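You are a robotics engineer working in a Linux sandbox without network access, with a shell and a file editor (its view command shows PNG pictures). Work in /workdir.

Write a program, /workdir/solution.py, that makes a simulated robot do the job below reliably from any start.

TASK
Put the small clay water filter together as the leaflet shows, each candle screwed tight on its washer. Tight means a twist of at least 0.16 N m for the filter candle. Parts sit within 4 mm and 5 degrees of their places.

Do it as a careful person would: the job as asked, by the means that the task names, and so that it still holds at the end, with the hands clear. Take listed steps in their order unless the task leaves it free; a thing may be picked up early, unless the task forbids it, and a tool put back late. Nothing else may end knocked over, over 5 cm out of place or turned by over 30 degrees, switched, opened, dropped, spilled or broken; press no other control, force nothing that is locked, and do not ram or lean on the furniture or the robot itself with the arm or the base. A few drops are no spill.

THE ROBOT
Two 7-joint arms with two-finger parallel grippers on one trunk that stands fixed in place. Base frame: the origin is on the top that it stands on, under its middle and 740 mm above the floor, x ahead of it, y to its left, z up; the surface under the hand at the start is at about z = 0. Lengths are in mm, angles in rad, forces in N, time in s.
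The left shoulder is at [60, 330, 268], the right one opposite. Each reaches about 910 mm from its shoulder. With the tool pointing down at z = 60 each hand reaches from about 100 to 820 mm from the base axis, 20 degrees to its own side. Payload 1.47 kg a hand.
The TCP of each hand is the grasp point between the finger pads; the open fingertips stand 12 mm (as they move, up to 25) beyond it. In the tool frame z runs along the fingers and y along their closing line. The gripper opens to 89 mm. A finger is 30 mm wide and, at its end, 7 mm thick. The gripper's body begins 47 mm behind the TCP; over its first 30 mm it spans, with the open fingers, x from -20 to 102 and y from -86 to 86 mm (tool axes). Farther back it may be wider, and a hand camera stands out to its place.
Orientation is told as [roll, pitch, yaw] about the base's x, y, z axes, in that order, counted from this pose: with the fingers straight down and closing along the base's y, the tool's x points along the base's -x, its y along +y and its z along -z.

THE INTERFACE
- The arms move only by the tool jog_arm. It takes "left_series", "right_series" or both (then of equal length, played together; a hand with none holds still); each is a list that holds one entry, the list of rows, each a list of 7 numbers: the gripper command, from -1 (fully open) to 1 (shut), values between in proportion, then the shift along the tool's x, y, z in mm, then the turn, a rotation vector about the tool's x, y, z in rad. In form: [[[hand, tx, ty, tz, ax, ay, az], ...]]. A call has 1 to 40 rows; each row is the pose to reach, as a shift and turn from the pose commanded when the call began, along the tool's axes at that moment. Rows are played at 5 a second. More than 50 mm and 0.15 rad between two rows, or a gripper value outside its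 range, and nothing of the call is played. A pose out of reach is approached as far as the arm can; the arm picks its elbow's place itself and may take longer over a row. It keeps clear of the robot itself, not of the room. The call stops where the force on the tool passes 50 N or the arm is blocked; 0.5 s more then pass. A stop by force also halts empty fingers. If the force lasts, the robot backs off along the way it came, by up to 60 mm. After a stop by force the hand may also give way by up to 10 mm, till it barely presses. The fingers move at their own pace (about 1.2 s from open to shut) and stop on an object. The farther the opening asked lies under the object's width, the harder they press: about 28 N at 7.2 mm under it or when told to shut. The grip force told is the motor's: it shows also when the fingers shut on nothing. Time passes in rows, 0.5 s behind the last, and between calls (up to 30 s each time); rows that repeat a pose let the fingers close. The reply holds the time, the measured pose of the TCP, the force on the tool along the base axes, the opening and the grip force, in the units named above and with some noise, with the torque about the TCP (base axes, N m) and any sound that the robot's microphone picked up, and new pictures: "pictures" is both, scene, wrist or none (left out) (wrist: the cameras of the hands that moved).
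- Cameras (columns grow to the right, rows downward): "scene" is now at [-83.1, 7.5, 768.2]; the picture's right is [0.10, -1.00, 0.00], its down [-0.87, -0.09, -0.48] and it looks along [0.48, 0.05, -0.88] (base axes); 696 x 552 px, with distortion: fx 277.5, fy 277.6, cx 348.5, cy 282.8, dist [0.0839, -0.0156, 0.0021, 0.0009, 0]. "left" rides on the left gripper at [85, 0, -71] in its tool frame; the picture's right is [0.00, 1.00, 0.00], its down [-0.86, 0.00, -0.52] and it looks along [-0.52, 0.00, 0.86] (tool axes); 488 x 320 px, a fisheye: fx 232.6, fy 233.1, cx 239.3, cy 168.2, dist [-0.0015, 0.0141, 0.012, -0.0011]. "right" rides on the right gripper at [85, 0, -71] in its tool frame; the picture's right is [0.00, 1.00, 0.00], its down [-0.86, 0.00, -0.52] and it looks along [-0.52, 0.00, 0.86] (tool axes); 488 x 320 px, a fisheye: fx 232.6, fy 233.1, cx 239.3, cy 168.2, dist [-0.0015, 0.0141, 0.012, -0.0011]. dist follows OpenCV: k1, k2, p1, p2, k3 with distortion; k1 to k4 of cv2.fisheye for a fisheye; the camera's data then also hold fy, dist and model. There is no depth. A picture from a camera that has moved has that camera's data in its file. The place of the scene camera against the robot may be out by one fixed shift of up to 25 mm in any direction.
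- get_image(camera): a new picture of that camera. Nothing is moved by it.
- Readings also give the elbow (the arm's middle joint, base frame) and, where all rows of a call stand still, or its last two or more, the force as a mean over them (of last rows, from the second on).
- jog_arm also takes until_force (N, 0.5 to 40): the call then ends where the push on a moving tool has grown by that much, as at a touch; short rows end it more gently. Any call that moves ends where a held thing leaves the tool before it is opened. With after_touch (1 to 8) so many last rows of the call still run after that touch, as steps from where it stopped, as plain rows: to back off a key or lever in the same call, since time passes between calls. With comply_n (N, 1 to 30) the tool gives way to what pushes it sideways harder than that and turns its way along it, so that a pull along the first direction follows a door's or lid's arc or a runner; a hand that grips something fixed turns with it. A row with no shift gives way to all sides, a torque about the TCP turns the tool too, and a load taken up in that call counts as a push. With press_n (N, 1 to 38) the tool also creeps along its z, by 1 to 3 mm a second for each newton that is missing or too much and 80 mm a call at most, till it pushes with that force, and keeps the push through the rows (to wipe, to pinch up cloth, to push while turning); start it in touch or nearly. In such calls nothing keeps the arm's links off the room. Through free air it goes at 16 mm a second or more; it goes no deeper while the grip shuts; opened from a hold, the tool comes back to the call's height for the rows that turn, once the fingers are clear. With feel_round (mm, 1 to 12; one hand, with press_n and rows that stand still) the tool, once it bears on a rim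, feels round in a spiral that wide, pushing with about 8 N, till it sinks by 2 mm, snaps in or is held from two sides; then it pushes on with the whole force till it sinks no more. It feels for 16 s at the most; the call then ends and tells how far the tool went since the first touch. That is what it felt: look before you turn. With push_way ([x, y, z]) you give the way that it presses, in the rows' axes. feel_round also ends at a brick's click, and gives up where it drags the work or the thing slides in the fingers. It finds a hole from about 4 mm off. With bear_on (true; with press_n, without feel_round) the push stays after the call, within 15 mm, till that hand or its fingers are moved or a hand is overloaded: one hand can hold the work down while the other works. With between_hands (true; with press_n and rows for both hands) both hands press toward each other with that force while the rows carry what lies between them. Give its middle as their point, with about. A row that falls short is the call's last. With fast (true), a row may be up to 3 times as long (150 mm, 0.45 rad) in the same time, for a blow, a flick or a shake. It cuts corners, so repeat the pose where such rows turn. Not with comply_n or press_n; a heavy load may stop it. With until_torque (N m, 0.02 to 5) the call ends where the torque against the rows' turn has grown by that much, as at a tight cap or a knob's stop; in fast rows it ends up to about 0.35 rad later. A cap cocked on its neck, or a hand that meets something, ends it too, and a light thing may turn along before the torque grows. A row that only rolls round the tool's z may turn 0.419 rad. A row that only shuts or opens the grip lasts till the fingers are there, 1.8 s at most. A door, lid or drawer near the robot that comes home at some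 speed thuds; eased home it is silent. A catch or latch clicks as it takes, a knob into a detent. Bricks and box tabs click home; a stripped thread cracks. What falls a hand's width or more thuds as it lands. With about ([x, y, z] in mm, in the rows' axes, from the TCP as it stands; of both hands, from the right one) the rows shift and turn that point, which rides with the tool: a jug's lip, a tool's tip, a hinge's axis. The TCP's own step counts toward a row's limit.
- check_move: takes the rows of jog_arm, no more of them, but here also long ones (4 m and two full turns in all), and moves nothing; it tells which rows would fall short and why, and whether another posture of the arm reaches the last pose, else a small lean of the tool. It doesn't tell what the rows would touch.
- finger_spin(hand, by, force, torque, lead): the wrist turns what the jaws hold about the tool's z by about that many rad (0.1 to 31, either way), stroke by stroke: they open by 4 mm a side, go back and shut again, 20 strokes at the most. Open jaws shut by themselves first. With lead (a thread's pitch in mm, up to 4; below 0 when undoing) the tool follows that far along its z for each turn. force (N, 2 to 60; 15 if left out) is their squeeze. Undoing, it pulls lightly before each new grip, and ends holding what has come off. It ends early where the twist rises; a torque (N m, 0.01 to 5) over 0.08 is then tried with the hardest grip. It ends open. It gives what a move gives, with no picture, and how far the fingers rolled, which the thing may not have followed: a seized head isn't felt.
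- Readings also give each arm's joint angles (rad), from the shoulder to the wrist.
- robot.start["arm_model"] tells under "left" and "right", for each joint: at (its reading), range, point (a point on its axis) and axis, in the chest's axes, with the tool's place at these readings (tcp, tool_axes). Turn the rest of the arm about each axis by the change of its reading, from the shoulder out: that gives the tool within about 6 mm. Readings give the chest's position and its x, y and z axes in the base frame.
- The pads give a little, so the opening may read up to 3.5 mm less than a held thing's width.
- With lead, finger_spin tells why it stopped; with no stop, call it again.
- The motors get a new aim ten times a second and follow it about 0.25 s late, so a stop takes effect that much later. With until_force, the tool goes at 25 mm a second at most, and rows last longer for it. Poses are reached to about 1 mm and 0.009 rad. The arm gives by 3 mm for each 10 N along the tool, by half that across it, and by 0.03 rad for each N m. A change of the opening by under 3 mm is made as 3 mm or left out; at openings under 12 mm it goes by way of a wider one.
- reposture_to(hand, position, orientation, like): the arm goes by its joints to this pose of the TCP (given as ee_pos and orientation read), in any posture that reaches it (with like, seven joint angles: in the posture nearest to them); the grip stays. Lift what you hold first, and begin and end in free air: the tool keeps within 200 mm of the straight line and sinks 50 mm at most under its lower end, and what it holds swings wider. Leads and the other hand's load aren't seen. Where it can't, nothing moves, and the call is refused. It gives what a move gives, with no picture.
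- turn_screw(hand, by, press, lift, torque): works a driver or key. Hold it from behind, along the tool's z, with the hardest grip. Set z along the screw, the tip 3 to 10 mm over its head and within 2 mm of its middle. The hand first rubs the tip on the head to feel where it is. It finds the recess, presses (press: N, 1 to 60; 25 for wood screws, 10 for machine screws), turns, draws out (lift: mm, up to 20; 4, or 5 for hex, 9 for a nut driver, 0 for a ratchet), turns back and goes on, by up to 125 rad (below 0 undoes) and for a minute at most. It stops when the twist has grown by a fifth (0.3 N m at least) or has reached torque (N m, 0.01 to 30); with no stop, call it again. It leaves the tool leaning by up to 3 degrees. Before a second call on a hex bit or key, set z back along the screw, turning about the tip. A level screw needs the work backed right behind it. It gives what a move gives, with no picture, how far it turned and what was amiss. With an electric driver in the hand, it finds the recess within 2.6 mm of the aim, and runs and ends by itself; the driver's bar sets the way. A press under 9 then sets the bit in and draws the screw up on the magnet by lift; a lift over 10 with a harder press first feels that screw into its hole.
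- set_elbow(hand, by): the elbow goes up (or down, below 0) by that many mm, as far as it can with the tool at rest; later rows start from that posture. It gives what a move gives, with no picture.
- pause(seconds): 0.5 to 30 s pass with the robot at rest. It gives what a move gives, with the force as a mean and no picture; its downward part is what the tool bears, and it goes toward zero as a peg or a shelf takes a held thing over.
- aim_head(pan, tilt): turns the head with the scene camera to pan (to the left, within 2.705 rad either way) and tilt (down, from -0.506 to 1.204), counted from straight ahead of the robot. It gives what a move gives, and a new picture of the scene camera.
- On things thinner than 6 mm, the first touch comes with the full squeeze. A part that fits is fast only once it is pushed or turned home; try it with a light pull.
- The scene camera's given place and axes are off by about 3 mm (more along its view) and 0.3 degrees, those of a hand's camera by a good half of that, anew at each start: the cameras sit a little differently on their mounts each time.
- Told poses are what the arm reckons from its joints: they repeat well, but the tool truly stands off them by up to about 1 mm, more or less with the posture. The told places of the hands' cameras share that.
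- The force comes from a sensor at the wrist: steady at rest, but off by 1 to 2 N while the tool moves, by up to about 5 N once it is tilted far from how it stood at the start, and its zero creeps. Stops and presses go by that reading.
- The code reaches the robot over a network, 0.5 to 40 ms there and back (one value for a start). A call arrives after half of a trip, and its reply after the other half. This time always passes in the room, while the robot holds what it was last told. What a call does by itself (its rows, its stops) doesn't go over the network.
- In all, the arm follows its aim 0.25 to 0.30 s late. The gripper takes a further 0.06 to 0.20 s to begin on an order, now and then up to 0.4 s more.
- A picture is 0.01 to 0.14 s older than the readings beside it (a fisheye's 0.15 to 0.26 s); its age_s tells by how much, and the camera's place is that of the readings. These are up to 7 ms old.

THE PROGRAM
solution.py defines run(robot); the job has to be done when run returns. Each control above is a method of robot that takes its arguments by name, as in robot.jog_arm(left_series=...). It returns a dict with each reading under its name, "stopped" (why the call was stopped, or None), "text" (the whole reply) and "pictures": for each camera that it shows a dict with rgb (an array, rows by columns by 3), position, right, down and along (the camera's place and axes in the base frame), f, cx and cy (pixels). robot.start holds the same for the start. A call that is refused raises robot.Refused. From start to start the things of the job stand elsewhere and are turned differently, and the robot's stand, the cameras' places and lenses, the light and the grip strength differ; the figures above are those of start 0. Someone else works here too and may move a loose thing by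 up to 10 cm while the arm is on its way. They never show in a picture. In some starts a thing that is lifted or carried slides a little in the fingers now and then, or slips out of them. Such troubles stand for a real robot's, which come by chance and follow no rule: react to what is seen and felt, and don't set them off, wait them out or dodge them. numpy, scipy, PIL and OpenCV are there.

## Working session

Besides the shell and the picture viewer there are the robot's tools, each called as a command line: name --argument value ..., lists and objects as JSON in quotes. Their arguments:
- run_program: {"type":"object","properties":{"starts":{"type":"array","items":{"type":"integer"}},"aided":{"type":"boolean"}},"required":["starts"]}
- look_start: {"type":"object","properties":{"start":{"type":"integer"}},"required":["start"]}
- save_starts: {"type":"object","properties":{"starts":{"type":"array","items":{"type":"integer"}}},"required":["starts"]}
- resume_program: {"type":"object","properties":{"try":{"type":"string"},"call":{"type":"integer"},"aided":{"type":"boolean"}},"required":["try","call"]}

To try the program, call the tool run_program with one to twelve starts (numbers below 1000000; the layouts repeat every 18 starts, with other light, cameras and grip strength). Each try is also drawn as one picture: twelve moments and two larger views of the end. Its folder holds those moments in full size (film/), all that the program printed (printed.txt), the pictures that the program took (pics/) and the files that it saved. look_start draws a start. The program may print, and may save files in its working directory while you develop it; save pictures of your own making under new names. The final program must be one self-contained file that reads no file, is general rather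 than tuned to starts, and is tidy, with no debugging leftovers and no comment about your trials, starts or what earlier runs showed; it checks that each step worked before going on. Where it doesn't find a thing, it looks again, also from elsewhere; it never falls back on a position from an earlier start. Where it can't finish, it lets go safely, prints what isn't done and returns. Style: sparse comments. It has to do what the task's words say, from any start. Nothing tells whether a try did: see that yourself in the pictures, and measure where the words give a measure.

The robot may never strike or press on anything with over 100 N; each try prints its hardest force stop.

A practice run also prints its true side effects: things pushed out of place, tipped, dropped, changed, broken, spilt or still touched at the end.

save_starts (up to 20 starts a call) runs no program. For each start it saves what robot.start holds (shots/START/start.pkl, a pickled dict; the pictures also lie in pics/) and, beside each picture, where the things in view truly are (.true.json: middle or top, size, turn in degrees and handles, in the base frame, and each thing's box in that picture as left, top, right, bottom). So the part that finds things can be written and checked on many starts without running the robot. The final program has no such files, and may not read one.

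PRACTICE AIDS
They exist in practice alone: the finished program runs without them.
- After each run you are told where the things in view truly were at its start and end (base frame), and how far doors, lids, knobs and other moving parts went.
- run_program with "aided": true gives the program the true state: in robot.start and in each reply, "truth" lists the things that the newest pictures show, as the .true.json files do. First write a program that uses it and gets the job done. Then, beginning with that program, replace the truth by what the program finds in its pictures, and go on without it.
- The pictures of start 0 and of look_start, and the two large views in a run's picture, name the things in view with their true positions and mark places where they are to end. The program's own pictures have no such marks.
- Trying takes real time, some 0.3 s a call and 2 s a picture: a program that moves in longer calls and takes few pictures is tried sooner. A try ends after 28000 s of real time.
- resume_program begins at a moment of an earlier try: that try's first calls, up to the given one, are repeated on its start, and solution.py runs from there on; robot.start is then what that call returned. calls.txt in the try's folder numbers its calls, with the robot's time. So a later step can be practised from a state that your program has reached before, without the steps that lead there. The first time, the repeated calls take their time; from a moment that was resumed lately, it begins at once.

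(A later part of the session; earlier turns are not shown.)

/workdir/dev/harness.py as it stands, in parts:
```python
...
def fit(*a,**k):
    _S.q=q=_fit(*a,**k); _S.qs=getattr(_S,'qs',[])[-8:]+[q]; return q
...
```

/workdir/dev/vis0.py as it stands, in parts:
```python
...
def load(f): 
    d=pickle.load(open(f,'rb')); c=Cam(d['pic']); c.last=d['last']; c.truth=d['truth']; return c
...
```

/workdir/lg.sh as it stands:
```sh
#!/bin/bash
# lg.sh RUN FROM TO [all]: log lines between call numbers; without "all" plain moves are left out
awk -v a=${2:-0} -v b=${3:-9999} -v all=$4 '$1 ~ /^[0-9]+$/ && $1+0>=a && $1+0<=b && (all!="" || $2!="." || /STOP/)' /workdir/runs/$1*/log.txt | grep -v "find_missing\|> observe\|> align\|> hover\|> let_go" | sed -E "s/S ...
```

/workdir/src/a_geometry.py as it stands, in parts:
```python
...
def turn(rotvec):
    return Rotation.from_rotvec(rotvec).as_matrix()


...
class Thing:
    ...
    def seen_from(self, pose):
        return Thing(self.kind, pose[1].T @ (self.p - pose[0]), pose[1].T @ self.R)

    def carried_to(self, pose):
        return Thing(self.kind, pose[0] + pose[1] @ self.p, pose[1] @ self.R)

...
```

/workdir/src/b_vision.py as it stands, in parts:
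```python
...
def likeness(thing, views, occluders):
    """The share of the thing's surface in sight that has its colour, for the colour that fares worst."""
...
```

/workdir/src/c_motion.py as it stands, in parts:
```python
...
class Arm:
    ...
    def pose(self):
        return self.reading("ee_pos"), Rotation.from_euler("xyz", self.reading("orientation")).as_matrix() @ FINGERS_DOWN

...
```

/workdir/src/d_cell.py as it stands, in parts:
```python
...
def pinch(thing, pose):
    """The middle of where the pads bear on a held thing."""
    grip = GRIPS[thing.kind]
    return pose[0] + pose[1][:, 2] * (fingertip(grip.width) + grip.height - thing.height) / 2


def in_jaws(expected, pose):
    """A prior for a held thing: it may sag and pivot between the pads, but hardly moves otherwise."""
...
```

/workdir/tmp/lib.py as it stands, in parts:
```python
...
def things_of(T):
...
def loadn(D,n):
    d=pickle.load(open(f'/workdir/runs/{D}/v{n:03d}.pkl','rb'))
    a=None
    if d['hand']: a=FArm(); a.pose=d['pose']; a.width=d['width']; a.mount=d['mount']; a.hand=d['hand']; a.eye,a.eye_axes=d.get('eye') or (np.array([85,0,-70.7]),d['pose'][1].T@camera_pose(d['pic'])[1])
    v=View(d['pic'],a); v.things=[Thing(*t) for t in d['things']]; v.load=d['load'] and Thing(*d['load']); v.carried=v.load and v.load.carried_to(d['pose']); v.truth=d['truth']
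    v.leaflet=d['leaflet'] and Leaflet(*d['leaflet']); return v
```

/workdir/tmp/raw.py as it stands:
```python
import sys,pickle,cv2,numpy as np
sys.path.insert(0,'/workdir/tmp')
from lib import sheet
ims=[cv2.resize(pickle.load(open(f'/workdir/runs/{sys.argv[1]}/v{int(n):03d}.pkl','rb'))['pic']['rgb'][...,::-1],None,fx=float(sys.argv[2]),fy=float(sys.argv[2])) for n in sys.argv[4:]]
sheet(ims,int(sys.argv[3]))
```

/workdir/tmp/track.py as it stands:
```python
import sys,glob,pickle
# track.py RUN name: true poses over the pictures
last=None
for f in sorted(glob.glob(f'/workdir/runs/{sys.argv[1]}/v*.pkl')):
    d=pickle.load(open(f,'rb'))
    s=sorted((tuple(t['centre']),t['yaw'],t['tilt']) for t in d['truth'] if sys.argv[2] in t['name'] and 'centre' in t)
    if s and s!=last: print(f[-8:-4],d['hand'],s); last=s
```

```bash
cd /workdir && grep -n '> screw' runs/041_start112/log.txt; python tmp/track.py 041_start112 'lower clay pot' | head -20; python tmp/track.py 041_start122 'lower clay pot' | head
```

```text
277: 242  > screw L
357: 311  > screw R
441: 384  > screw R
v002 right [((393.0, 59.0, 85.0), 45.0, 0)]
v054 left [((382.0, 62.0, 85.0), 37.0, 0)]
v002 right [((486.0, 170.0, 85.0), 90.0, 0)]
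v071 right [((490.0, 173.0, 85.0), 83.0, 0)]
v081 left [((489.0, 173.0, 85.0), 83.0, 0)]
```

```bash
cd /workdir && grep '####\| ! ' runs/041_start118/log.txt | cut -c1-150; grep '####\| ! ' runs/041_start104/log.txt | cut -c1-150
```

```text
   0 #### step 0 call 0 cpu 1
  55 #### step 1 call 55 cpu 14
  55 #### step 2 call 55 cpu 14
  83 #### step 3 call 83 cpu 17
 111 #### step 4 call 111 cpu 20
 140 #### step 5 call 140 cpu 23
 167 #### step 6 call 167 cpu 25
 255 #### step 7 call 255 cpu 32
 334 #### step 8 call 334 cpu 35
 353   ! align Failed the candle met something on its way down
 353  ! set_aside Failed the candle met something on its way down
 353 ! mount_candle Failed the candle met something on its way down
 358   ! align Failed the candle met something on its way down
 358  ! set_aside Failed the candle met something on its way down
 358 ! mount_candle Failed the candle met something on its way down
 363   ! align Failed the candle met something on its way down
 363  ! set_aside Failed the candle met something on its way down
 363 ! mount_candle Failed the candle met something on its way down
 368   ! align Failed the candle met something on its way down
 368  ! set_aside Failed the candle met something on its way down
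 368 ! mount_candle Failed the candle met something on its way down
 448 #### step 9 call 448 cpu 49
 466 #### step 10 call 466 cpu 52
 499 #### step 11 call 499 cpu 54
 530 #### step 12 call 530 cpu 58
 560 #### end cpu 61
   0 #### step 0 call 0 cpu 1
  53 #### step 1 call 53 cpu 13
  72 #### step 2 call 72 cpu 16
 102 #### step 3 call 102 cpu 19
 129 #### step 4 call 129 cpu 22
 156 #### step 5 call 156 cpu 25
 185 #### step 6 call 185 cpu 27
 255 #### step 7 call 255 cpu 31
 340 #### step 8 call 340 cpu 35
 424 #### step 9 call 424 cpu 47
 454 #### step 10 call 454 cpu 51
 488 #### step 11 call 488 cpu 54
 515  ! set_down Failed the upper pot doesn't go home
 515 ! stack Failed the upper pot doesn't go home
 539 #### step 12 call 539 cpu 60
 586 #### end cpu 64
```

```bash
cd /workdir && W=220 ./lg.sh 041_start118 334 385 all | grep -v twisting
```

```text
 334 . jog r t591 [416.2 150.8 294.6] w 56.0 g 0.0 F [0.1 0.5 0.] Mz -0.01 q7 1.89 
 334 #### step 8 call 334 cpu 35
 334 > mount_candle 2
 335 . rep r t594 [476.6 -222.5 408.5] w 56.0 g 0.0 F [0.4 0.5 -0.4] Mz -0.01 q7 0.95 
 336 . rep r t596 [281.1 -422.8 440.] w 56.0 g 0.0 F [0.1 0.5 0.] Mz -0.02 q7 -0.01 
 336 > pick L <candle [557. 648.8 27.6] tilt 82.9>
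 336 = approach [554.7 663.8 36.7] z[0. -0. -10.] x[1.6 -9.9 0.] cost 0.2 q[-0.2 0.6 -0.5 1.6 0.3 1. -2.2]
 337 . jog l t599 [281.7 423.1 440.6] w 57.6 g 0.1 F [0.6 0.5 -0.4] Mz 0.0 q7 0.01 
 338 . rep l t601 [556.5 592.5 182.9] w 57.6 g 0.0 F [0.4 0.5 -0.1] Mz 0.03 q7 1.34 
 340 = measure True q0.89 [v54] <candle [557.1 651.1 27.4] tilt 82.9> err[-0.9 0.1 1.4] tt84 ty10.0
 340 = approach [554.6 666. 36.5] z[0. -0. -10.] x[-1.6 9.9 -0.] cost 0.7 q[-0.2 0.6 -0.5 1.6 0.3 1. 0.9]
 341 . rep l t606 [554.8 666.4 111.8] w 57.6 g 0.0 F [-0.1 0.4 0.] Mz 0.0 q7 0.94 
 343 = measure True q0.92 [v54,v55] <candle [557.1 651.3 26.5] tilt 83.0> err[-0.9 0.3 0.5] tt84 ty10.0
 344 . jog l t608 [554.9 666.5 81.2] w 57.6 g 0.0 F [0. 0.3 -0.5] Mz 0.0 q7 0.92 
 345 . jog l t611 [554.7 666.6 36.1] w 57.6 g 0.1 F [0.1 0.5 -0.4] Mz 0.0 q7 0.90 force': 4} 
 346 . jog l t613 [554.7 666.7 36.2] w 44.8 g 20.8 F [0.5 0.6 -0.1] Mz 0.0 q7 0.90 
 346 > ease_out
 347 . jog l t614 [554.7 665.7 65.9] w 44.8 g 20.9 F [0.1 0.1 -1.7] Mz 0.0 q7 0.92 
 347 > set_aside L
 347 = approach [420.3 -95.2 49.1] z[1.2 0. -9.9] x[9.9 -0. 1.2] cost 0.7 q[0.9 0.4 0. 1.9 -0.1 0.8 1.]
 348 . rep l t616 [656.3 246.4 223.7] w 44.0 g 18.9 F [0.6 0.7 -1.5] Mz -0.03 q7 0.96 
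 349 . rep l t618 [420.9 -94.7 106.2] w 44.0 g 19.0 F [0.5 0.5 -1.3] Mz -0.01 q7 1.01 
 351 = check_load q0.43/0.56 v56 mid [-16.5 0.9 12.6] axis [-56.9 1. -6.6] err[-16.9 -0.2 23.4] tt149 ty-91.0
 352 . jog l t621 [421.3 -94. 94.5] w 44.0 g 19.4 F [0.4 0.1 -1.4] Mz 0.01 q7 1.01 force': 5} STOP 5
 353 . jog l t623 [420.5 -94.9 104.4] w 44.0 g 19.0 F [0.4 0.8 -1.5] Mz -0.01 q7 0.99 
 353 ! align Failed the candle met something on its way down
 353 ! set_aside Failed the candle met something on its way down
 353 ! mount_candle Failed the candle met something on its way down
 353 > recover the candle met something on its way down 1
 353 > mount_candle 2
 353 > set_aside L
 353 = approach [418.6 3. 51.9] z[1. 0.6 -9.9] x[8.7 4.8 1.2] cost 1.3 q[0.8 0.2 0. 2.2 -0.2 0.7 1.4]
 354 . rep l t625 [418.9 3.3 108.9] w 44.0 g 19.2 F [0.5 0.5 -1.4] Mz 0.01 q7 1.40 
 356 = check_load q0.42/0.57 v57 mid [-15.8 0.8 9.5] axis [-56.8 0.7 -7.3] err[-13.6 -7.6 26.5] tt146 ty-62.0
 357 . jog l t628 [418.3 3.6 93.6] w 44.0 g 19.4 F [0.3 0.6 -1.7] Mz 0.0 q7 1.43 force': 5} STOP 5
 358 . jog l t629 [418.8 2.7 104.6] w 44.0 g 19.2 F [-0.2 0.2 -1.8] Mz 0.0 q7 1.42 
 358 ! align Failed the candle met something on its way down
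 358 ! set_aside Failed the candle met something on its way down
 358 ! mount_candle Failed the candle met something on its way down
 358 > recover the candle met something on its way down 2
 358 > mount_candle 2
 358 > set_aside L
 358 = approach [448.3 -177.3 49.] z[1.1 0.7 -9.9] x[8.7 4.8 1.3] cost 2.7 q[1. 0.7 0. 1.4 -0.1 1. 1.5]
 359 . rep l t631 [448.5 -177.1 104.7] w 44.0 g 19.4 F [-0.1 0.4 -1.9] Mz 0.0 q7 1.55 
 361 = check_load q0.41/0.57 v58 mid [-23.5 1.5 7.9] axis [-56.9 1.8 -6.9] err[-20.3 -12.6 26.5] tt145 ty-61.0
 362 . jog l t634 [450.9 -175.8 92.4] w 44.0 g 19.2 F [0.5 0.9 -1.4] Mz 0.0 q7 1.54 force': 5} STOP 5
 363 . jog l t635 [450.3 -176.1 102.7] w 44.0 g 19.4 F [0.5 0.7 -1.6] Mz 0.0 q7 1.54 
 363 ! align Failed the candle met something on its way down
 363 ! set_aside Failed the candle met something on its way down
 363 ! mount_candle Failed the candle met something on its way down
 363 > recover the candle met something on its way down 3
 363 > mount_candle 2
 363 > set_aside L
 363 = approach [560.1 -173.2 48.2] z[1. 0.6 -9.9] x[8.8 4.7 1.2] cost 4.5 q[0.8 1. 0. 0.9 -0.1 1.2 1.4]
 364 . rep l t637 [560.1 -172.6 105.] w 44.0 g 19.3 F [0. 0.1 -1.4] Mz 0.01 q7 1.35 
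 366 = check_load q0.23/0.42 v59 mid [-14.5 0.9 13.6] axis [-57. 0.5 6.2] err[-10.6 -6.7 20.7] tt141 ty-62.0
 367 . jog l t640 [559.4 -173.8 88.5] w 44.0 g 19.3 F [0.4 0.5 -1.2] Mz 0.0 q7 1.32 force': 5} STOP 6
 368 . jog l t642 [558.6 -174.2 99.3] w 44.0 g 18.4 F [0.2 0.2 -1.7] Mz 0.0 q7 1.31 
 368 ! align Failed the candle met something on its way down
 368 ! set_aside Failed the candle met something on its way down
 368 ! mount_candle Failed the candle met something on its way down
 368 > recover the candle met something on its way down 4
 368 > set_aside L
 368 = approach [449.4 -41.4 49.5] z[-1. -0.5 -9.9] x[8.6 4.9 -1.1] cost 4.5 q[0.7 0.4 0. 1.9 0.1 0.9 1.2]
 369 . rep l t643 [517.1 -123.9 110.6] w 44.0 g 18.9 F [0.3 0.5 -1.5] Mz 0.0 q7 1.24 
 370 . rep l t645 [449.2 -41.1 106.] w 44.0 g 19.6 F [0. 0.3 -1.7] Mz 0.0 q7 1.18 
 372 = check_load q0.36/0.57 v60 mid [-10.6 -0. 26.] axis [-52.6 -0.8 22.8] err[-3.5 -1.6 8.8] tt124 ty-61.0
 373 . jog l t649 [452.7 -40. 64.1] w 44.0 g 19.4 F [0.3 0.3 -0.4] Mz -0.01 q7 0.94 force': 5} 
 374 . jog l t651 [453.8 -39.3 57.2] w 44.0 g 19.4 F [0.4 0.4 -0.1] Mz -0.04 q7 0.93 force': 3} STOP 6
 374 = lower True off [0.5 0.6 3.1]
 375 . jog l t652 [453.5 -39.5 57.] w 56.4 g 0.0 F [-0.3 0.2 -0.7] Mz -0.01 q7 0.93 
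 376 . jog l t653 [474.8 -27.9 112.2] w 56.4 g 0.0 F [0.2 0. -0.7] Mz -0.04 q7 0.95 
 376 > mount_candle 2
 377 . rep l t656 [443.6 271.3 518.3] w 56.4 g 0.1 F [0.5 0.3 -0.2] Mz -0.03 q7 0.48 
 378 . rep l t658 [281.3 423.5 439.3] w 56.4 g 0.0 F [0.5 0.5 -0.4] Mz 0.0 q7 -0.00 
 378 > pick R <candle [436.5 -49.4 34.5] tilt 90.0>
 378 = approach [449.7 -41.8 45.5] z[-0. -0. -10.] x[8.7 5. -0.] cost 0.5 q[0.6 0.2 0. 2.1 0. 0.8 0.1]
 379 . jog r t660 [280.9 -423.7 439.5] w 56.0 g 0.0 F [0. 0.4 -0.4] Mz -0.01 q7 -0.01 
 380 . rep r t662 [387.2 -77.3 190.5] w 56.0 g 0.0 F [0.3 1. -0.4] Mz -0.05 q7 0.20 
 382 = measure True q0.91 [v61] <candle [436.9 -48.3 34.7] tilt 90.0> err[0.9 -0.3 0.7] tt90 ty-60.0
 382 = approach [450.1 -40.8 45.7] z[0. 0. -10.] x[8.7 4.9 0.] cost 0.5 q[0.6 0.2 0. 2.1 -0. 0.8 0.1]
 383 . rep r t665 [449.7 -40.9 120.2] w 56.0 g 0.0 F [-0.1 0.5 -0.3] Mz -0.02 q7 0.12 
 385 = measure True q0.85 [v61,v62] <candle [436.8 -48.1 34.7] tilt 89.9> err[0.8 -0.1 0.7] tt90 ty-60.0
```

```bash
cd /workdir && W=220 ./lg.sh 041_start104 488 586 all | grep -v 'twisting\|rep '
```

```text
 488 = find_ring q0.92 <ring [455.9 166. 166.4] tilt 1.1> err[-0.1 0. 2.4] tt0 ty60.0
 488 #### step 11 call 488 cpu 54
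 488 > stack upper pot <plate [457.1 167.6 164.] tilt 0.0> 17 112 13
 488 > pick L <upper pot [474.4 561.3 70.5] tilt 0.0>
 488 = approach [495.2 485.5 122.] z[0.4 -1.5 -9.9] x[9.6 2.6 -0.] cost 0.0 q[-0.4 0. 0. 2.1 0.2 1. -0.3]
 489 . jog l t848 [397.2 271.5 375.9] w 39.9 g 0.0 F [-0.3 -0.1 -0.5] Mz 0.03 q7 -1.28 
 492 = measure True q0.95 [v74] <upper pot [474.6 561. 70.9] tilt 0.1> err[0.6 -1. -0.1] tt0 ty160.0
 492 = approach [530.5 505.7 122.4] z[1.1 -1.1 -9.9] x[7. 7.1 -0.] cost 0.0 q[-0.4 0.1 0. 2.1 0.2 1. 0.3]
 495 = measure True q0.89 [v74,v75] <upper pot [474.6 560.8 71.] tilt 0.1> err[0.6 -1.2 -0.] tt0 ty160.0
 496 . jog l t858 [526.1 510.4 166.8] w 39.9 g 0.1 F [-0.5 0.1 0.] Mz 0.01 q7 0.24 
 497 . jog l t860 [530.8 505.5 122.] w 39.9 g 0.0 F [-0.5 -0.2 -0.2] Mz 0.01 q7 0.23 force': 4} 
 498 . jog l t862 [530.3 506. 121.9] w 8.4 g 27.8 F [-2.1 1.8 -0.4] Mz -0.08 q7 0.23 
 498 > ease_out
 499 . jog l t863 [530.2 504.9 152.1] w 8.4 g 28.0 F [-0.4 -0.3 -5.9] Mz 0.01 q7 0.25 
 502 = measure True q0.88 [v76] <plate [458.5 165.7 164.] tilt 0.0> err[2.5 -2.3 0.] tt0 ty88.0 yaw 61.0 []
 502 = approach [390.5 127.1 278.9] z[-1.4 -0.8 -9.9] x[5. -8.6 0.] cost 0.6 q[0.5 -0.2 0. 1.8 0.1 1.6 -0.6]
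 505 = check_load q0.73/0.73 v77 mid [-1. -84.1 38.7] axis [0.9 8.2 -56.7] err[-1.1 -0.3 1.4] tt1 ty55.0
 506 . jog l t871 [391.2 127.6 382.3] w 8.4 g 27.8 F [-0.4 -0.1 -6.5] Mz 0.01 q7 -0.57 force': 5} 
 507 . jog l t872 [391.3 126.8 381.9] w 8.4 g 27.8 F [-0.2 -0.4 -6.4] Mz -0.01 q7 -0.57 
 508 . jog l t876 [390.8 127.4 296.3] w 8.4 g 27.9 F [-0.3 -0.5 -6.6] Mz 0.0 q7 -0.60 force': 5} 
 510 = check_load q0.65/0.65 v78 mid [-0.9 -84.2 44.] axis [-0.4 6.5 -56.9] err[-1.8 -0.4 -4.1] tt1 ty55.0
 510 > set_down L <upper pot [457.8 166.7 224.5] tilt 0.0> 17
 511 . jog l t879 [390.6 126.2 294.9] w 8.4 g 28.4 F [-0.3 -0.3 -6.4] Mz 0.0 q7 -0.57 force': 5} 
 512 . jog l t880 [391.2 125.6 294.6] w 8.4 g 27.4 F [-0.2 -0.4 -6.4] Mz -0.01 q7 -0.57 
 513 . jog l t882 [390.5 125.1 284.8] w 8.4 g 28.1 F [-2.1 -0.3 -4.5] Mz 0.06 q7 -0.57 force': 4} STOP 8
 514 . jog l t884 [390.7 125.2 284.7] w 8.4 g 28.5 F [-2.1 -0.2 -5.4] Mz 0.09 q7 -0.57 force': 4} STOP 3
 514 = lower False off [-0.6 0.3 6.9]
 515 . jog l t885 [391.4 124.9 308.6] w 8.4 g 28.2 F [-0.1 -0.4 -6.4] Mz 0.0 q7 -0.57 
 515 ! set_down Failed the upper pot doesn't go home
 515 ! stack Failed the upper pot doesn't go home
 515 > recover the upper pot doesn't go home 1
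 516 . jog l t887 [390.3 125. 368.9] w 8.4 g 28.3 F [-0.1 -0.5 -6.7] Mz 0.0 q7 -0.55 
 516 > stack upper pot <plate [458.5 165.7 164.] tilt 0.0> 17 112 13
 520 = measure True q0.78 [v79] <plate [457.1 167.6 164.] tilt 0.0> err[0.1 -0.4 0.] tt0 ty88.0 yaw 61.0 []
 520 = approach [419.2 98.2 280.7] z[-0.6 -0.9 -9.9] x[8.7 -5. -0.1] cost 0.4 q[0.5 -0.1 0. 1.7 0.1 1.6 -0.]
 523 = check_load q0.80/0.80 v80 mid [-1.1 -84. 38.4] axis [0.9 8.4 -56.7] err[-2. -0.5 1.4] tt1 ty85.0
 524 . jog l t896 [419.2 98.8 382.3] w 8.4 g 27.4 F [-0.6 -0.2 -6.7] Mz 0.01 q7 -0.04 force': 5} 
 525 . jog l t900 [418.7 99.3 296.] w 8.4 g 27.7 F [-0.2 0. -6.3] Mz 0.01 q7 -0.08 force': 5} 
 526 . jog l t902 [418. 100.2 295.8] w 8.4 g 27.6 F [-0.1 -0.1 -6.5] Mz 0.0 q7 -0.08 
 528 = check_load q0.58/0.58 v81 mid [-0.9 -84.4 44.1] axis [-0.6 6.7 -56.9] err[-1.4 -1.1 -5.1] tt1 ty85.0
 528 > set_down L <upper pot [457. 167.2 224.5] tilt 0.0> 17
 529 . jog l t905 [419.5 98.8 295.] w 8.4 g 28.2 F [-0.2 -0.2 -6.5] Mz 0.01 q7 -0.05 force': 5} 
 530 . jog l t908 [418.9 98. 275.8] w 8.4 g 27.7 F [0.6 -0.3 -5.6] Mz 0.02 q7 -0.05 force': 4} STOP 12
 530 = lower True off [-0.1 -0.2 -2.4]
 531 . jog l t909 [419.5 98.5 276.1] w 25.8 g 0.1 F [0. -0.4 -0.2] Mz 0.0 q7 -0.05 
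 532 . jog l t911 [422.3 102.9 320.7] w 25.8 g 0.0 F [-0.3 -0.1 0.2] Mz 0.0 q7 -0.05 
 539 = measure True q0.84 [v82,v83] <upper pot [457.1 166.3 224.5] tilt 0.5> err[0.1 -0.7 -0.5] tt0 ty86.0
 539 = measure True q0.81 [v82,v83] <lower pot [456.4 167.7 84.] tilt 0.1> err[0.4 -1.3 -1.] tt0 ty90.0
 539 #### step 12 call 539 cpu 60
 539 > stack lid <upper pot [457.1 166.3 224.5] tilt 0.0> 109 45 8
 539 > pick L <lid [576. 355.1 35.] tilt 0.0>
 539 = approach [576. 355.1 64.] z[0. 0. -10.] x[7. 7.1 0.] cost 0.0 q[-0. 0.3 0. 2. -0. 0.9 0.7]
 540 . jog l t923 [492.1 187.4 393.8] w 55.9 g 0.1 F [0.1 -0.2 -0.5] Mz -0.01 q7 0.76 
 544 = measure True q0.95 [v84] <lid [576. 354.1 35.3] tilt 0.0> err[1. -0.9 0.3] tt0 ty90.0
 544 = approach [576. 354.1 64.3] z[0. 0. -10.] x[-7.1 7. 0.] cost 0.0 q[-0. 0.3 0. 2. -0. 0.9 2.3]
 547 = measure True q0.98 [v84,v85] <lid [576. 354.2 35.6] tilt 0.1> err[1. -0.8 0.6] tt0 ty90.0
 548 . jog l t931 [576.2 354.7 109.4] w 55.9 g 0.0 F [0.3 -0.2 0.2] Mz 0.01 q7 2.30 
 549 . jog l t934 [576.2 354.6 64.] w 55.9 g 0.1 F [-0.2 -0.5 -0.1] Mz 0.01 q7 2.30 force': 4} 
 550 . jog l t935 [575.9 354.3 64.] w 30.8 g 28.1 F [-1.2 -1.5 0.2] Mz -0.01 q7 2.30 
 550 > ease_out
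 551 . jog l t936 [575.5 354.5 93.9] w 30.8 g 27.9 F [-0.2 -0.2 -3.7] Mz 0.01 q7 2.30 
 556 = measure True q0.81 [v86] <upper pot [456.4 166.4 224.5] tilt 0.0> err[-1.6 -0.6 -0.5] tt0 ty86.0
 556 = approach [456.5 166.8 330.] z[0. 0. -10.] x[-7.1 7. -0.] cost 0.0 q[0.4 -0.2 0. 1.8 -0. 1.5 2.8]
 559 = check_load q0.80/0.80 v87 mid [-0. 0.6 28.8] axis [1.4 0.3 -57.3] err[-0.1 -0.2 -0.1] tt0 ty90.0
 559 > set_down L <lid [456.6 166.7 298.] tilt 0.0> 12
 560 . jog l t948 [457.4 165.8 338.7] w 30.8 g 27.7 F [0.3 -0.4 -3.6] Mz 0.0 q7 2.77 force': 5} 
 561 . jog l t950 [456.5 165.3 338.3] w 30.8 g 27.6 F [0. -0.1 -3.7] Mz -0.01 q7 2.77 
 562 . jog l t952 [456.7 165.9 328.1] w 30.8 g 27.6 F [-0.1 -0.3 -2.8] Mz -0.01 q7 2.77 force': 4} STOP 9
 562 = lower True off [0.2 0.2 1.3]
 563 . jog l t953 [456.7 165.9 328.1] w 50.2 g 0.0 F [0. -0.2 -0.1] Mz 0.0 q7 2.77 
 564 . jog l t954 [456.9 164.9 373.6] w 50.2 g 0.1 F [0.2 -0.4 -0.2] Mz 0.0 q7 2.77 
 570 = measure True q0.81 [v88,v89] <lid [456.9 166. 298.8] tilt 1.3> err[-0.1 0. -0.2] tt0 ty90.0
 570 = measure True q0.83 [v88,v89] <lower pot [455.8 168.5 84.1] tilt 0.1> err[-0.2 -0.5 -0.9] tt0 ty90.0
 570 > take_hold L <lid [456.9 166. 298.] tilt 0.0>
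 570 = approach [456.9 166. 327.] z[0. 0. -10.] x[7. 7.1 0.] cost 0.0 q[0.4 -0.2 0. 1.8 -0. 1.5 1.2]
 572 . jog l t967 [457. 165.8 327.3] w 50.2 g 0.1 F [-0.2 -0.5 -0.3] Mz 0.0 q7 1.18 force': 4} 
 573 . jog l t968 [457. 165.9 327.3] w 30.8 g 28.0 F [-0.4 -0.3 -0.1] Mz -0.01 q7 1.18 
 574 . jog l t969 [456.7 166.2 328.8] w 30.8 g 27.7 F [-0.3 -0.3 -3.9] Mz 0.0 q7 1.18 
 574 > set_down L <lid [455.8 168.5 298.] tilt 0.0> 3
 575 . jog l t970 [455.8 168.1 329.3] w 30.8 g 27.7 F [0.2 -0.6 -4.] Mz 0.0 q7 1.18 force': 5} 
 576 . jog l t972 [455.9 168.3 327.1] w 30.8 g 27.5 F [-0.2 -0.4 -0.5] Mz 0.0 q7 1.18 force': 4} STOP 5
 576 = lower True off [0.1 -0.1 -0.2]
 577 . jog l t973 [455.9 168.3 327.1] w 50.2 g 0.1 F [0.1 -0.3 -0.3] Mz 0.0 q7 1.18 
 578 . jog l t974 [455.4 168.6 372.1] w 50.2 g 0.1 F [0.3 -0.2 -0.2] Mz 0.0 q7 1.18 
 584 = measure True q0.77 [v90,v91] <lid [455.9 167.1 298.4] tilt 0.5> err[-0.1 -0.9 -0.6] tt0 ty90.0
 584 = measure True q0.83 [v90,v91] <lower pot [455.5 167.7 83.9] tilt 0.1> err[-0.5 -1.3 -1.1] tt0 ty90.0
 584 > withdraw
 586 #### end cpu 64
```

```bash
cd /workdir && cat tmp/lib.py; for r in runs/04[01]_*; do awk -v r=$(basename $r) '/> mount_candle|> secure_c/{k="c"} /> place_plate|> place_washer|> place_ring|> stack|> centre/{k=""} /= check_load/ && k=="c" {print r,$0}' $r/log.txt; done | sed -E 's/ +/ /g; s/\[ /[/g; s/ \]/]/g' | awk '{split($5,a,"/"); print}' | grep -v 'axis \[[-0-9.]* [-0-9.]* -5[67]' | cut -c1-140 | head -70
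```

```text
import sys,glob,pickle,time
exec(''.join(open(f).read() for f in sorted(glob.glob('/workdir/src/*.py'))))
np.set_printoptions(precision=2,suppress=True,linewidth=220)
class FArm:
    def __init__(s): s.mount=np.zeros(6)
def loadv(f,arms):
    d=pickle.load(open(f,'rb')); p=d['pic']; L=d['last']
    if p['model']!='fisheye': v=View(p)
    else:
        h=min(HANDS,key=lambda h:abs(norm(np.array(L[h+'_ee_pos'])-p['position'])-110.7))
        a=arms.setdefault(h,FArm()); a.pose=(np.array(L[h+'_ee_pos']),Rotation.from_euler('xyz',L[h+'_orientation']).as_matrix()@FINGERS_DOWN); a.width=L[h+'_gripper_width']; a.hand=h
        if not hasattr(a,'eye'): e,ax=camera_pose(p); a.eye=np.array([85,0,-70.7]); a.eye_axes=a.pose[1].T@ax
        v=View(p,a)
    v.truth=d.get('truth'); v.name=f; v.last=L
    return v
KIND={'candle plate':'plate','rubber washer':'washer','sealing ring':'ring','upper clay pot':'upper pot','clay lid':'lid','filter candle':'candle','lower clay pot':'lower pot'}
def things_of(T):
    out=[]
    for t in T:
        k=KIND.get(t['name'])
        if not k: continue
        c=np.array(t['centre']); y=np.radians(t['yaw'])
        if k=='lower pot': c=c-31*heading(y-np.pi/2)
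        tl=np.radians(t['tilt']); ax=UP*np.cos(tl)+heading(y-np.pi/2)*np.sin(tl)
        th=Thing(k,c,swing(UP,ax)); th.p=c-ax*th.height/2
        if not any(o.kind==k and norm(o.p-th.p)<10 for o in out): out.append(th)
    return out
def draw(v,things,occ=(),sc=3,box=None,reach=3,gamma=1):
    im=cv2.resize((255*(np.clip(v.rgb,0,255)/255)**gamma).astype(np.uint8)[...,::-1],None,fx=sc,fy=sc,interpolation=cv2.INTER_CUBIC)
    im[cv2.resize(v.open,None,fx=sc,fy=sc)<.5]//=2
    for t in things:
        m=edges(t,v,reach,[o for o in occ if o is not t]); uv=v.project(m[:,:3]@t.R.T+t.p)
        for a,b,w in zip(uv,m[:,3:5],m[:,7]):
            cv2.circle(im,tuple(((a+.5)*sc-.5).round().astype(int).tolist()),1,(0,255,0) if w>.3 else (255,0,255),-1)
            if w>.3: im[int(np.clip((b[1]+.5)*sc,0,im.shape[0]-1)),int(np.clip((b[0]+.5)*sc,0,im.shape[1]-1))]=(0,255,255)
    if box:
        u=(v.project(things[0].middle)*sc).astype(int); x=int(np.clip(u[0]-box//2,0,im.shape[1]-box)); y=int(np.clip(u[1]-box//2,0,im.shape[0]-box)); im=im[y:y+box,x:x+box]
    return im
def sheet(ims,cols,f='/workdir/tmp/v.png'):
    h=max(i.shape[0] for i in ims); w=max(i.shape[1] for i in ims)
    W=np.zeros((h*((len(ims)+cols-1)//cols),w*cols,3),np.uint8)
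    for k,i in enumerate(ims): W[k//cols*h:k//cols*h+i.shape[0],k%cols*w:k%cols*w+i.shape[1]]=i
    cv2.imwrite(f,W)
class Rec: pass
def loadn(D,n):
    d=pickle.load(open(f'/workdir/runs/{D}/v{n:03d}.pkl','rb'))
    a=None
    if d['hand']: a=FArm(); a.pose=d['pose']; a.width=d['width']; a.mount=d['mount']; a.hand=d['hand']; a.eye,a.eye_axes=d.get('eye') or (np.array([85,0,-70.7]),d['pose'][1].T@camera_pose(d['pic'])[1])
    v=View(d['pic'],a); v.things=[Thing(*t) for t in d['things']]; v.load=d['load'] and Thing(*d['load']); v.carried=v.load and v.load.carried_to(d['pose']); v.truth=d['truth']
    v.leaflet=d['leaflet'] and Leaflet(*d['leaflet']); return v
040_start22 77 = check_load q0.85/0.85 v19 mid [14.2 -0.3 14.9] axis [57. 0.5 6.2] err[0.8 1.2 -0.7] tt90 ty-30.0
040_start22 214 = check_load q0.72/0.72 v46 mid [14.4 0.3 9.8] axis [57.1 0.1 -4.8] err[0.4 -0.8 0.] tt45 ty-177.0
040_start22 280 = check_load q0.88/0.88 v51 mid [-15.3 -0.2 19.4] axis [-55.8 -0.4 13.2] err[0. -0.9 -0.4] tt45 ty-19.0
040_start22 351 = check_load q0.86/0.86 v56 mid [14.4 -0.1 13.4] axis [57.2 -0.3 2.4] err[0.2 1. -1.6] tt46 ty-19.0
040_start30 76 = check_load q0.81/0.81 v19 mid [15.8 0.7 14.2] axis [56. -0.2 12.1] err[-1. 0.1 0.1] tt90 ty-29.0
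040_start30 99 = check_load q0.80/0.80 v22 mid [15. 1.1 12.7] axis [57.3 0. 0.8] err[-1.2 -1.2 -0.2] tt91 ty60.0
040_start30 411 = check_load q0.81/0.81 v77 mid [-15.4 0.2 11.8] axis [-57.3 -0.2 0.2] err[-0.8 0.4 -0.8] tt45 ty-155.0
040_start30 473 = check_load q0.85/0.85 v82 mid [-14.9 1. 11.7] axis [-57.3 -0.3 0.2] err[1.5 0.3 -0.4] tt45 ty-4.0
040_start30 544 = check_load q0.76/0.76 v87 mid [14.6 1.2 13.8] axis [56.9 -0. 6.5] err[-1.2 0.7 -0.3] tt45 ty26.0
040_start34 200 = check_load q0.70/0.70 v48 mid [-16.6 0.2 14.8] axis [56. -0.2 -12.2] err[0.2 0.6 -0.3] tt90 ty120.0
040_start34 220 = check_load q0.78/0.78 v51 mid [-15.4 0.3 11.6] axis [-57.3 0.7 -0.6] err[-0.4 -0.2 0.6] tt45 ty31.0
040_start34 284 = check_load q0.84/0.84 v56 mid [-15.6 0.2 11.9] axis [-57.3 0.1 -0.4] err[-0.1 0.2 -0.4] tt90 ty150.0
040_start34 304 = check_load q0.80/0.80 v59 mid [15. 0.3 11.2] axis [57.3 0.2 -0.6] err[0.6 -1.4 -0.4] tt45 ty177.0
040_start34 378 = check_load q0.68/0.68 v64 mid [14.9 0. 12.2] axis [57.3 0. 0.] err[-0.1 0.8 0.1] tt45 ty0.0
040_start37 214 = check_load q0.77/0.77 v43 mid [14.9 0.2 8.2] axis [56. 0.2 -12.2] err[-0.5 0.9 -0.4] tt45 ty4.0
040_start37 276 = check_load q0.88/0.88 v48 mid [-15.3 0.1 11.7] axis [-57.3 -0.2 -0.] err[0.5 1.2 0.3] tt45 ty4.0
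040_start37 345 = check_load q0.81/0.81 v53 mid [13.3 0.2 18.7] axis [54.4 -0.1 18.] err[0.4 0.5 0.5] tt45 ty4.0
040_start43 212 = check_load q0.81/0.81 v48 mid [14. 0. 10.9] axis [57.3 0.3 -0.6] err[0.3 0.4 -0.3] tt45 ty1.0
040_start43 283 = check_load q0.83/0.83 v53 mid [15.5 -0.1 10.9] axis [57.3 -0.1 -0.1] err[-1.4 0.9 -0.7] tt45 ty4.0
040_start43 354 = check_load q0.83/0.83 v58 mid [-15.4 -0.2 7.2] axis [-55.7 -0.4 -13.2] err[-0.2 0.9 1.7] tt51 ty0.0
040_start44 181 = check_load q0.85/0.85 v43 mid [-15.6 -0.5 14.] axis [-57.3 -0.1 0.3] err[0.3 0.2 -0.5] tt48 ty170.0
040_start44 245 = check_load q0.79/0.79 v48 mid [13.6 0.6 9.8] axis [57.1 0.1 -4.6] err[1.2 2.4 0.9] tt90 ty-30.0
040_start44 265 = check_load q0.81/0.81 v51 mid [-16.8 -0. 12.1] axis [-57.3 0.4 0.5] err[0.1 0.1 1.] tt46 ty-176.0
040_start44 340 = check_load q0.79/0.79 v56 mid [-16. -0. 11.1] axis [-57.3 -0.1 -0.9] err[0.3 0.9 1.4] tt45 ty-32.0
040_start46 181 = check_load q0.73/0.73 v43 mid [14.6 0.6 14.7] axis [56.1 0.2 11.6] err[0.5 0.3 0.9] tt90 ty-30.0
040_start46 201 = check_load q0.80/0.80 v46 mid [-14.8 0.3 11.] axis [-57.3 0.2 -0.1] err[-0. -0.5 0.5] tt45 ty-176.0
040_start46 265 = check_load q0.79/0.79 v51 mid [-16.5 0.3 12.2] axis [-57.3 -0.2 -0.4] err[0.9 0.3 0.9] tt45 ty-3.0
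040_start46 344 = check_load q0.78/0.78 v56 mid [-16.2 0.6 10.3] axis [-57. 0.3 -5.5] err[-0.8 -0.1 -1.3] tt90 ty-90.0
040_start46 379 = check_load q0.85/0.85 v64 mid [-15.3 0.1 11.5] axis [-57.3 0.1 -0.4] err[0. -0.7 0.3] tt45 ty22.0
040_start47 97 = check_load q0.81/0.81 v24 mid [14.5 0.8 10.3] axis [57. -0.6 -6.1] err[1.8 1. 0.4] tt90 ty-90.0
040_start47 241 = check_load q0.81/0.81 v51 mid [14.8 1. 10.7] axis [56.9 0.3 -6.4] err[-1.2 1.1 -0.6] tt45 ty-7.0
040_start47 307 = check_load q0.68/0.68 v56 mid [14.9 0.6 10.4] axis [57.3 0.1 -0.5] err[0.9 -1.3 0.2] tt45 ty-176.0
040_start47 381 = check_load q0.80/0.80 v61 mid [14.8 0.8 10.5] axis [57. 0.1 -6.] err[-0.5 0.8 -1.3] tt45 ty0.0
041_start104 68 = check_load q0.82/0.82 v18 mid [14.9 0.5 10.] axis [57.3 -0.2 -0.5] err[-1. -1.1 1.] tt90 ty120.0
041_start104 201 = check_load q0.81/0.81 v45 mid [15.3 -0.8 11.] axis [57.3 0.1 -0.1] err[-1. -0.1 0.1] tt45 ty-177.0
041_start104 278 = check_load q0.77/0.77 v50 mid [-16. 0.5 10.7] axis [-57.3 0.1 -1.2] err[-0.2 -0.6 1.2] tt45 ty-4.0
041_start104 358 = check_load q0.46/0.46 v55 mid [14.2 0.3 7.8] axis [53.9 -0.6 -19.4] err[0.7 -1.6 3.1] tt90 ty180.0
041_start104 378 = check_load q0.82/0.82 v58 mid [14.8 -0.7 10.8] axis [57.3 0.1 -0.5] err[-1.1 -0.3 0.9] tt45 ty154.0
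041_start105 78 = check_load q0.84/0.84 v19 mid [-15.7 0.3 14.6] axis [-56.9 -0.4 6.3] err[-0.2 0.3 -1.] tt90 ty150.0
041_start105 220 = check_load q0.83/0.83 v46 mid [15.4 0.5 10.5] axis [56.9 -0.2 -6.5] err[-0.6 1. -0.6] tt46 ty-3.0
041_start105 286 = check_load q0.63/0.63 v51 mid [17.7 -0.6 9.1] axis [57.3 -2. -0.8] err[-1.2 0.2 3.1] tt45 ty-177.0
041_start105 351 = check_load q0.78/0.78 v56 mid [15.1 0.7 11.5] axis [57.2 0.5 -3.4] err[-0.4 0.7 -0.8] tt45 ty-15.0
041_start110 252 = check_load q0.78/0.78 v47 mid [-14.9 0.3 6.1] axis [-56.3 0.1 -10.5] err[-1. 0.8 1.] tt47 ty-27.0
041_start110 327 = check_load q0.72/0.72 v52 mid [14.8 0.1 14.2] axis [55.2 0.4 15.4] err[-0.9 0.4 0.] tt47 ty-8.0
041_start111 76 = check_load q0.68/0.68 v19 mid [-15.9 -0.3 12.8] axis [-57.3 -0.2 -0.3] err[0.5 1.5 -0.1] tt90 ty-180.0
041_start111 215 = check_load q0.73/0.73 v46 mid [14.1 0.5 11.7] axis [57.3 0.7 0.5] err[0.7 -1.3 0.9] tt48 ty174.0
041_start111 284 = check_load q0.59/0.59 v51 mid [14.1 -0.2 14.] axis [56.4 0.4 9.9] err[0.2 1.6 -0.2] tt45 ty3.0
041_start111 353 = check_load q0.76/0.76 v56 mid [15.4 -0.1 11.8] axis [57.3 -0. 0.5] err[-0.2 1.7 -0.5] tt46 ty-3.0
041_start112 77 = check_load q0.86/0.86 v19 mid [14. 0.2 13.7] axis [56.9 0.8 6.7] err[0.7 1.1 0.2] tt91 ty-30.0
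041_start112 225 = check_load q0.72/0.72 v46 mid [14.2 -0.2 9.4] axis [57.1 -0. -5.] err[-0.4 -0.8 0.1] tt45 ty177.0
041_start112 292 = check_load q0.85/0.85 v51 mid [-14.6 0.3 18.1] axis [-55.8 -0.9 13.2] err[0.3 0.2 -0.] tt45 ty-8.0
041_start112 367 = check_load q0.81/0.81 v56 mid [14.5 0.4 12.2] axis [57.2 -0. 2.4] err[-0.7 1.2 -0.3] tt46 ty-19.0
041_start114 76 = check_load q0.69/0.69 v19 mid [-16.1 0.4 12.5] axis [-57.3 -0.1 0.5] err[-1.5 0.8 -0.2] tt90 ty180.0
041_start114 96 = check_load q0.84/0.84 v22 mid [14.1 0.3 11.8] axis [57.3 0.2 -0.6] err[1.1 -0.4 -0.4] tt90 ty-89.0
041_start114 232 = check_load q0.87/0.87 v49 mid [-15.8 0.1 12.2] axis [-57.3 -0.4 0.3] err[-0.6 -0.8 -0.2] tt45 ty4.0
041_start114 300 = check_load q0.82/0.82 v54 mid [-15.9 0.1 11.6] axis [-57.3 -0. 0.] err[-0.2 0.6 0.2] tt45 ty-177.0
041_start114 365 = check_load q0.83/0.83 v59 mid [14. 0.5 12.2] axis [57.3 0.2 0.3] err[-1.3 1.2 -1.4] tt46 ty-3.0
041_start116 217 = check_load q0.88/0.88 v48 mid [14.9 0.3 11.4] axis [57.3 0. 0.6] err[-0.2 -1.4 0.4] tt46 ty-174.0
041_start116 286 = check_load q0.81/0.81 v53 mid [15.3 0.7 13.4] axis [57.3 0. -2.] err[0.5 1.6 -0.1] tt93 ty-31.0
041_start116 306 = check_load q0.83/0.83 v56 mid [-14.9 0.4 13.1] axis [-57.1 0.2 4.8] err[-0.1 -0.6 0.8] tt51 ty-172.0
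041_start116 373 = check_load q0.84/0.84 v61 mid [-14.9 0.5 9.1] axis [-56.3 -0.1 -10.6] err[1. 1.1 0.4] tt49 ty-28.0
041_start118 185 = check_load q0.75/0.75 v43 mid [15.6 0.2 14.5] axis [56.1 -0.2 11.8] err[-0.6 0.2 0.8] tt90 ty-30.0
041_start118 205 = check_load q0.81/0.81 v46 mid [-14.9 0.6 11.2] axis [-57.3 -0.1 -1.1] err[-0.7 -0.3 -0.3] tt45 ty-177.0
041_start118 271 = check_load q0.69/0.69 v51 mid [-14.7 -0.1 13.7] axis [-57.2 -0.8 3.3] err[-0.3 4. 2.3] tt53 ty-6.0
041_start118 351 = check_load q0.43/0.56 v56 mid [-16.5 0.9 12.6] axis [-56.9 1. -6.6] err[-16.9 -0.2 23.4] tt149 ty-91.0
041_start118 356 = check_load q0.42/0.57 v57 mid [-15.8 0.8 9.5] axis [-56.8 0.7 -7.3] err[-13.6 -7.6 26.5] tt146 ty-62.0
041_start118 361 = check_load q0.41/0.57 v58 mid [-23.5 1.5 7.9] axis [-56.9 1.8 -6.9] err[-20.3 -12.6 26.5] tt145 ty-61.0
041_start118 366 = check_load q0.23/0.42 v59 mid [-14.5 0.9 13.6] axis [-57. 0.5 6.2] err[-10.6 -6.7 20.7] tt141 ty-62.0
041_start118 372 = check_load q0.36/0.57 v60 mid [-10.6 -0. 26.] axis [-52.6 -0.8 22.8] err[-3.5 -1.6 8.8] tt124 ty-61.0
041_start118 392 = check_load q0.83/0.83 v63 mid [-16. 0.4 10.9] axis [-57.3 -0.6 -0.9] err[-0.3 -0.1 -0.] tt45 ty-176.0
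```

```bash
cd /workdir && cat > tmp/piv.py <<'E'
exec(open('/workdir/tmp/lib.py').read())
def test(D,n):
    v=loadn(D,n); thing=v.carried; pose=v.pose
    pivot,R=pinch(thing,pose),pose[1]
    taken=thing.seen_from((pivot,R))
    tr=min([t for t in things_of(v.truth) if t.kind=='candle'],key=lambda t:norm(t.middle-thing.middle))
    print(D,n,'truth mid',tr.seen_from(pose).middle,'axis',tr.seen_from(pose).axis*57.3,'load',v.load.middle,v.load.axis*57.3)
    occ=[t for t in v.things]
    for x,z,pitch in [(0,0,0),(0,8,0),(0,0,.25),(0,0,-.25),(8,0,0),(-8,0,0),(0,15,0),(0,0,.55),(0,0,-.55),(0,0,.85),(0,0,-.85),(0,0,1.15),(0,0,-1.15),(0,0,1.45),(0,0,-1.45)]:
        trial=taken.carried_to((pivot+R@[x,0,z],R@turn([0,pitch,0])))
        q=fit(trial,[v],in_jaws(trial,pose),occ,(14,8,5,3,2))
        l=likeness(trial,[v],occ)
        print('   ',x,z,pitch,f'q {q:.2f} like {l:.2f}',trial.seen_from(pose).middle,trial.seen_from(pose).axis*57.3)
test('041_start118',56); test('041_start118',60); test('041_start104',55); test('041_start118',51)
E
python tmp/piv.py; python tmp/raw.py 041_start118 1.3 2 55 56 59 60
```

```text
041_start118 56 truth mid [-2.64  0.83 37.86] axis [-35.4    0.03  45.06] load [-15.63  -0.12   9.7 ] [-56.86   0.23  -7.12]
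    0 0 0 q 0.43 like 0.80 [-16.49   0.9   12.58] [-56.91   1.01  -6.61]
    0 8 0 q 0.23 like 0.81 [-15.4   -0.17  20.32] [-56.92  -0.2   -6.59]
    0 0 0.25 q 0.47 like 0.66 [-14.77   0.51  12.85] [-56.63   0.36   8.72]
    0 0 -0.25 q 0.36 like 0.58 [-15.2   -1.24   5.19] [-53.33  -2.68 -20.8 ]
    8 0 0 q 0.23 like 0.78 [-7.52 -0.19  6.78] [-56.82   0.56  -7.38]
    -8 0 0 q 0.40 like 0.85 [-23.48  -0.55   6.54] [-56.88  -0.01  -6.91]
    0 15 0 q 0.26 like 0.79 [-15.38  -0.24  22.33] [-56.83  -0.09  -7.35]
    0 0 0.55 q 0.56 like 0.75 [-11.71  -0.22  22.73] [-52.13  -0.93  23.77]
    0 0 -0.55 q 0.00 like 0.81 [-12.75   0.89   3.18] [-44.73   1.14 -35.79]
    0 0 0.85 q 0.00 like 0.75 [-7.88 -0.12 20.34] [-42.87   0.23  38.02]
    0 0 -0.85 q 0.20 like 0.78 [-10.35   0.43   6.48] [-32.9    0.9  -46.91]
    0 0 1.15 q 0.00 like 0.46 [-3.42 -0.12 22.04] [-29.72   0.23  48.99]
    0 0 -1.15 q 0.00 like 0.73 [-9.35 -0.12 -6.49] [-16.73   0.23 -54.8 ]
    0 0 1.45 q 0.00 like 0.26 [ 1.34 -0.12 22.36] [-13.92   0.23  55.58]
    0 0 -1.45 q 0.00 like 0.50 [-5.11 -0.12 -8.67] [  0.22   0.23 -57.3 ]
041_start118 60 truth mid [-5.79  0.36 34.26] axis [-43.62  -0.26  37.15] load [-14.54   0.93  13.62] [-56.96   0.5    6.24]
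    0 0 0 q 0.42 like 0.74 [-14.23   0.96  14.68] [-56.98   0.35   6.04]
    0 8 0 q 0.40 like 0.77 [-14.18   1.23  23.92] [-56.91   0.96   6.6 ]
    0 0 0.25 q 0.55 like 0.75 [-11.56   1.8   23.91] [-53.85   1.75  19.51]
    0 0 -0.25 q 0.33 like 0.84 [-16.09   1.45   4.59] [-56.78   0.62  -7.7 ]
    8 0 0 q 0.32 like 0.77 [-6.81  0.66 10.08] [-56.79  -0.1    7.66]
    -8 0 0 q 0.29 like 0.75 [-21.51   0.26  19.87] [-57.07  -0.71   5.09]
    0 15 0 q 0.26 like 0.74 [-14.99   0.94  29.55] [-56.92   0.39   6.61]
    0 0 0.55 q 0.00 like 0.75 [-8.65  0.93 20.16] [-45.3    0.5   35.09]
    0 0 -0.55 q 0.12 like 0.68 [-15.14   2.01   8.9 ] [-51.97   1.13 -24.11]
    0 0 0.85 q 0.00 like 0.48 [-4.21  0.93 22.11] [-32.9    0.5   46.91]
    0 0 -0.85 q 0.07 like 0.67 [-15.01   0.8    0.97] [-42.37   0.47 -38.57]
    0 0 1.15 q 0.00 like 0.26 [ 0.6   0.93 22.65] [-17.57   0.5   54.54]
    0 0 -1.15 q 0.00 like 0.68 [-12.49   0.93  -3.9 ] [-28.96   0.5  -49.44]
    0 0 1.45 q 0.00 like 0.09 [ 5.37  0.93 21.75] [-0.67  0.5  57.29]
    0 0 -1.45 q 0.00 like 0.75 [-8.87  0.93 -7.12] [-13.06   0.5  -55.79]
041_start104 55 truth mid [16.84 -0.21 10.09] axis [ 53.21  -0.3  -21.26] load [14.94  0.29 11.05] [ 53.26  -0.15 -21.14]
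    0 0 0 q 0.46 like 0.75 [14.2   0.35  7.78] [ 53.92  -0.58 -19.38]
    0 8 0 q 0.34 like 0.75 [13.28 -0.07 13.27] [ 53.42   0.96 -20.69]
    0 0 0.25 q 0.00 like 0.75 [16.8  -0.04  7.01] [ 46.07  -0.35 -34.06]
    0 0 -0.25 q 0.40 like 0.30 [11.18 -0.02 14.02] [56.69 -0.34 -8.31]
    8 0 0 q 0.16 like 0.75 [20.94  0.64  7.06] [ 53.62   0.47 -20.19]
    -8 0 0 q 0.29 like 0.75 [ 6.62  0.71 10.82] [ 53.37   0.17 -20.87]
    0 15 0 q 0.28 like 0.75 [11.95 -0.26 19.47] [ 53.1   -0.83 -21.53]
    0 0 0.55 q 0.00 like 0.74 [15.14  0.29  2.56] [ 34.36  -0.15 -45.86]
    0 0 -0.55 q 0.27 like 0.28 [10.37  0.24 19.92] [56.44 -0.33  9.89]
    0 0 0.85 q 0.00 like 0.55 [13.31  0.29 -1.74] [ 19.27  -0.15 -53.96]
    0 0 -0.85 q 0.30 like 0.15 [ 7.91  0.44 22.62] [51.12  0.04 25.89]
    0 0 1.15 q 0.00 like 0.50 [10.3   0.29 -5.31] [  2.46  -0.15 -57.25]
    0 0 -1.15 q 0.00 like 0.18 [ 2.42  0.29 23.15] [41.11 -0.14 39.91]
    0 0 1.45 q 0.00 like 0.44 [ 6.36  0.29 -7.83] [-14.56  -0.15 -55.42]
    0 0 -1.45 q 0.00 like 0.25 [-2.76  0.29 21.83] [27.4  -0.15 50.32]
041_start118 51 truth mid [-15.94   0.13  18.15] axis [-56.57  -4.83   7.73] load [-15.58   0.01  11.32] [-57.3   -0.08  -0.29]
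    0 0 0 q 0.69 like 0.93 [-14.74  -0.14  13.65] [-57.2   -0.77   3.3 ]
    0 8 0 q 0.62 like 0.89 [-16.92   0.    18.25] [-57.3   -0.25   0.6 ]
    0 0 0.25 q 0.51 like 0.53 [-13.62  -0.18  14.62] [-56.03  -0.79  11.99]
    0 0 -0.25 q 0.39 like 0.90 [-13.5   -1.91  10.17] [-55.57  -1.42 -13.89]
    8 0 0 q 0.50 like 0.94 [-11.7    0.31   7.65] [-57.27  -1.95  -0.14]
    -8 0 0 q 0.55 like 0.89 [-16.98   0.01  18.36] [-57.29  -0.26   1.22]
    0 15 0 q 0.53 like 0.89 [-18.87   0.13  22.11] [-57.29  -0.39  -1.19]
    0 0 0.55 q 0.26 like 0.75 [-9.12  0.06 19.97] [-49.1   -0.16  29.54]
    0 0 -0.55 q 0.26 like 0.75 [-11.26  -3.03   7.41] [-48.83  -2.34 -29.9 ]
    0 0 0.85 q 0.00 like 0.58 [-6.62  0.01 21.37] [-38.03  -0.08  42.86]
    0 0 -0.85 q 0.46 like 0.82 [-9.37  0.86  2.28] [-37.05   1.03 -43.7 ]
    0 0 1.15 q 0.00 like 0.33 [-1.92  0.01 22.66] [-23.67  -0.08  52.18]
    0 0 -1.15 q 0.33 like 0.65 [-5.81  0.19 -0.61] [-23.93  -0.04 -52.06]
    0 0 1.45 q 0.00 like 0.09 [ 2.96  0.01 22.51] [-7.19 -0.08 56.85]
    0 0 -1.45 q 0.00 like 0.67 [-6.71  0.01 -8.43] [ -6.62  -0.08 -56.92]
```

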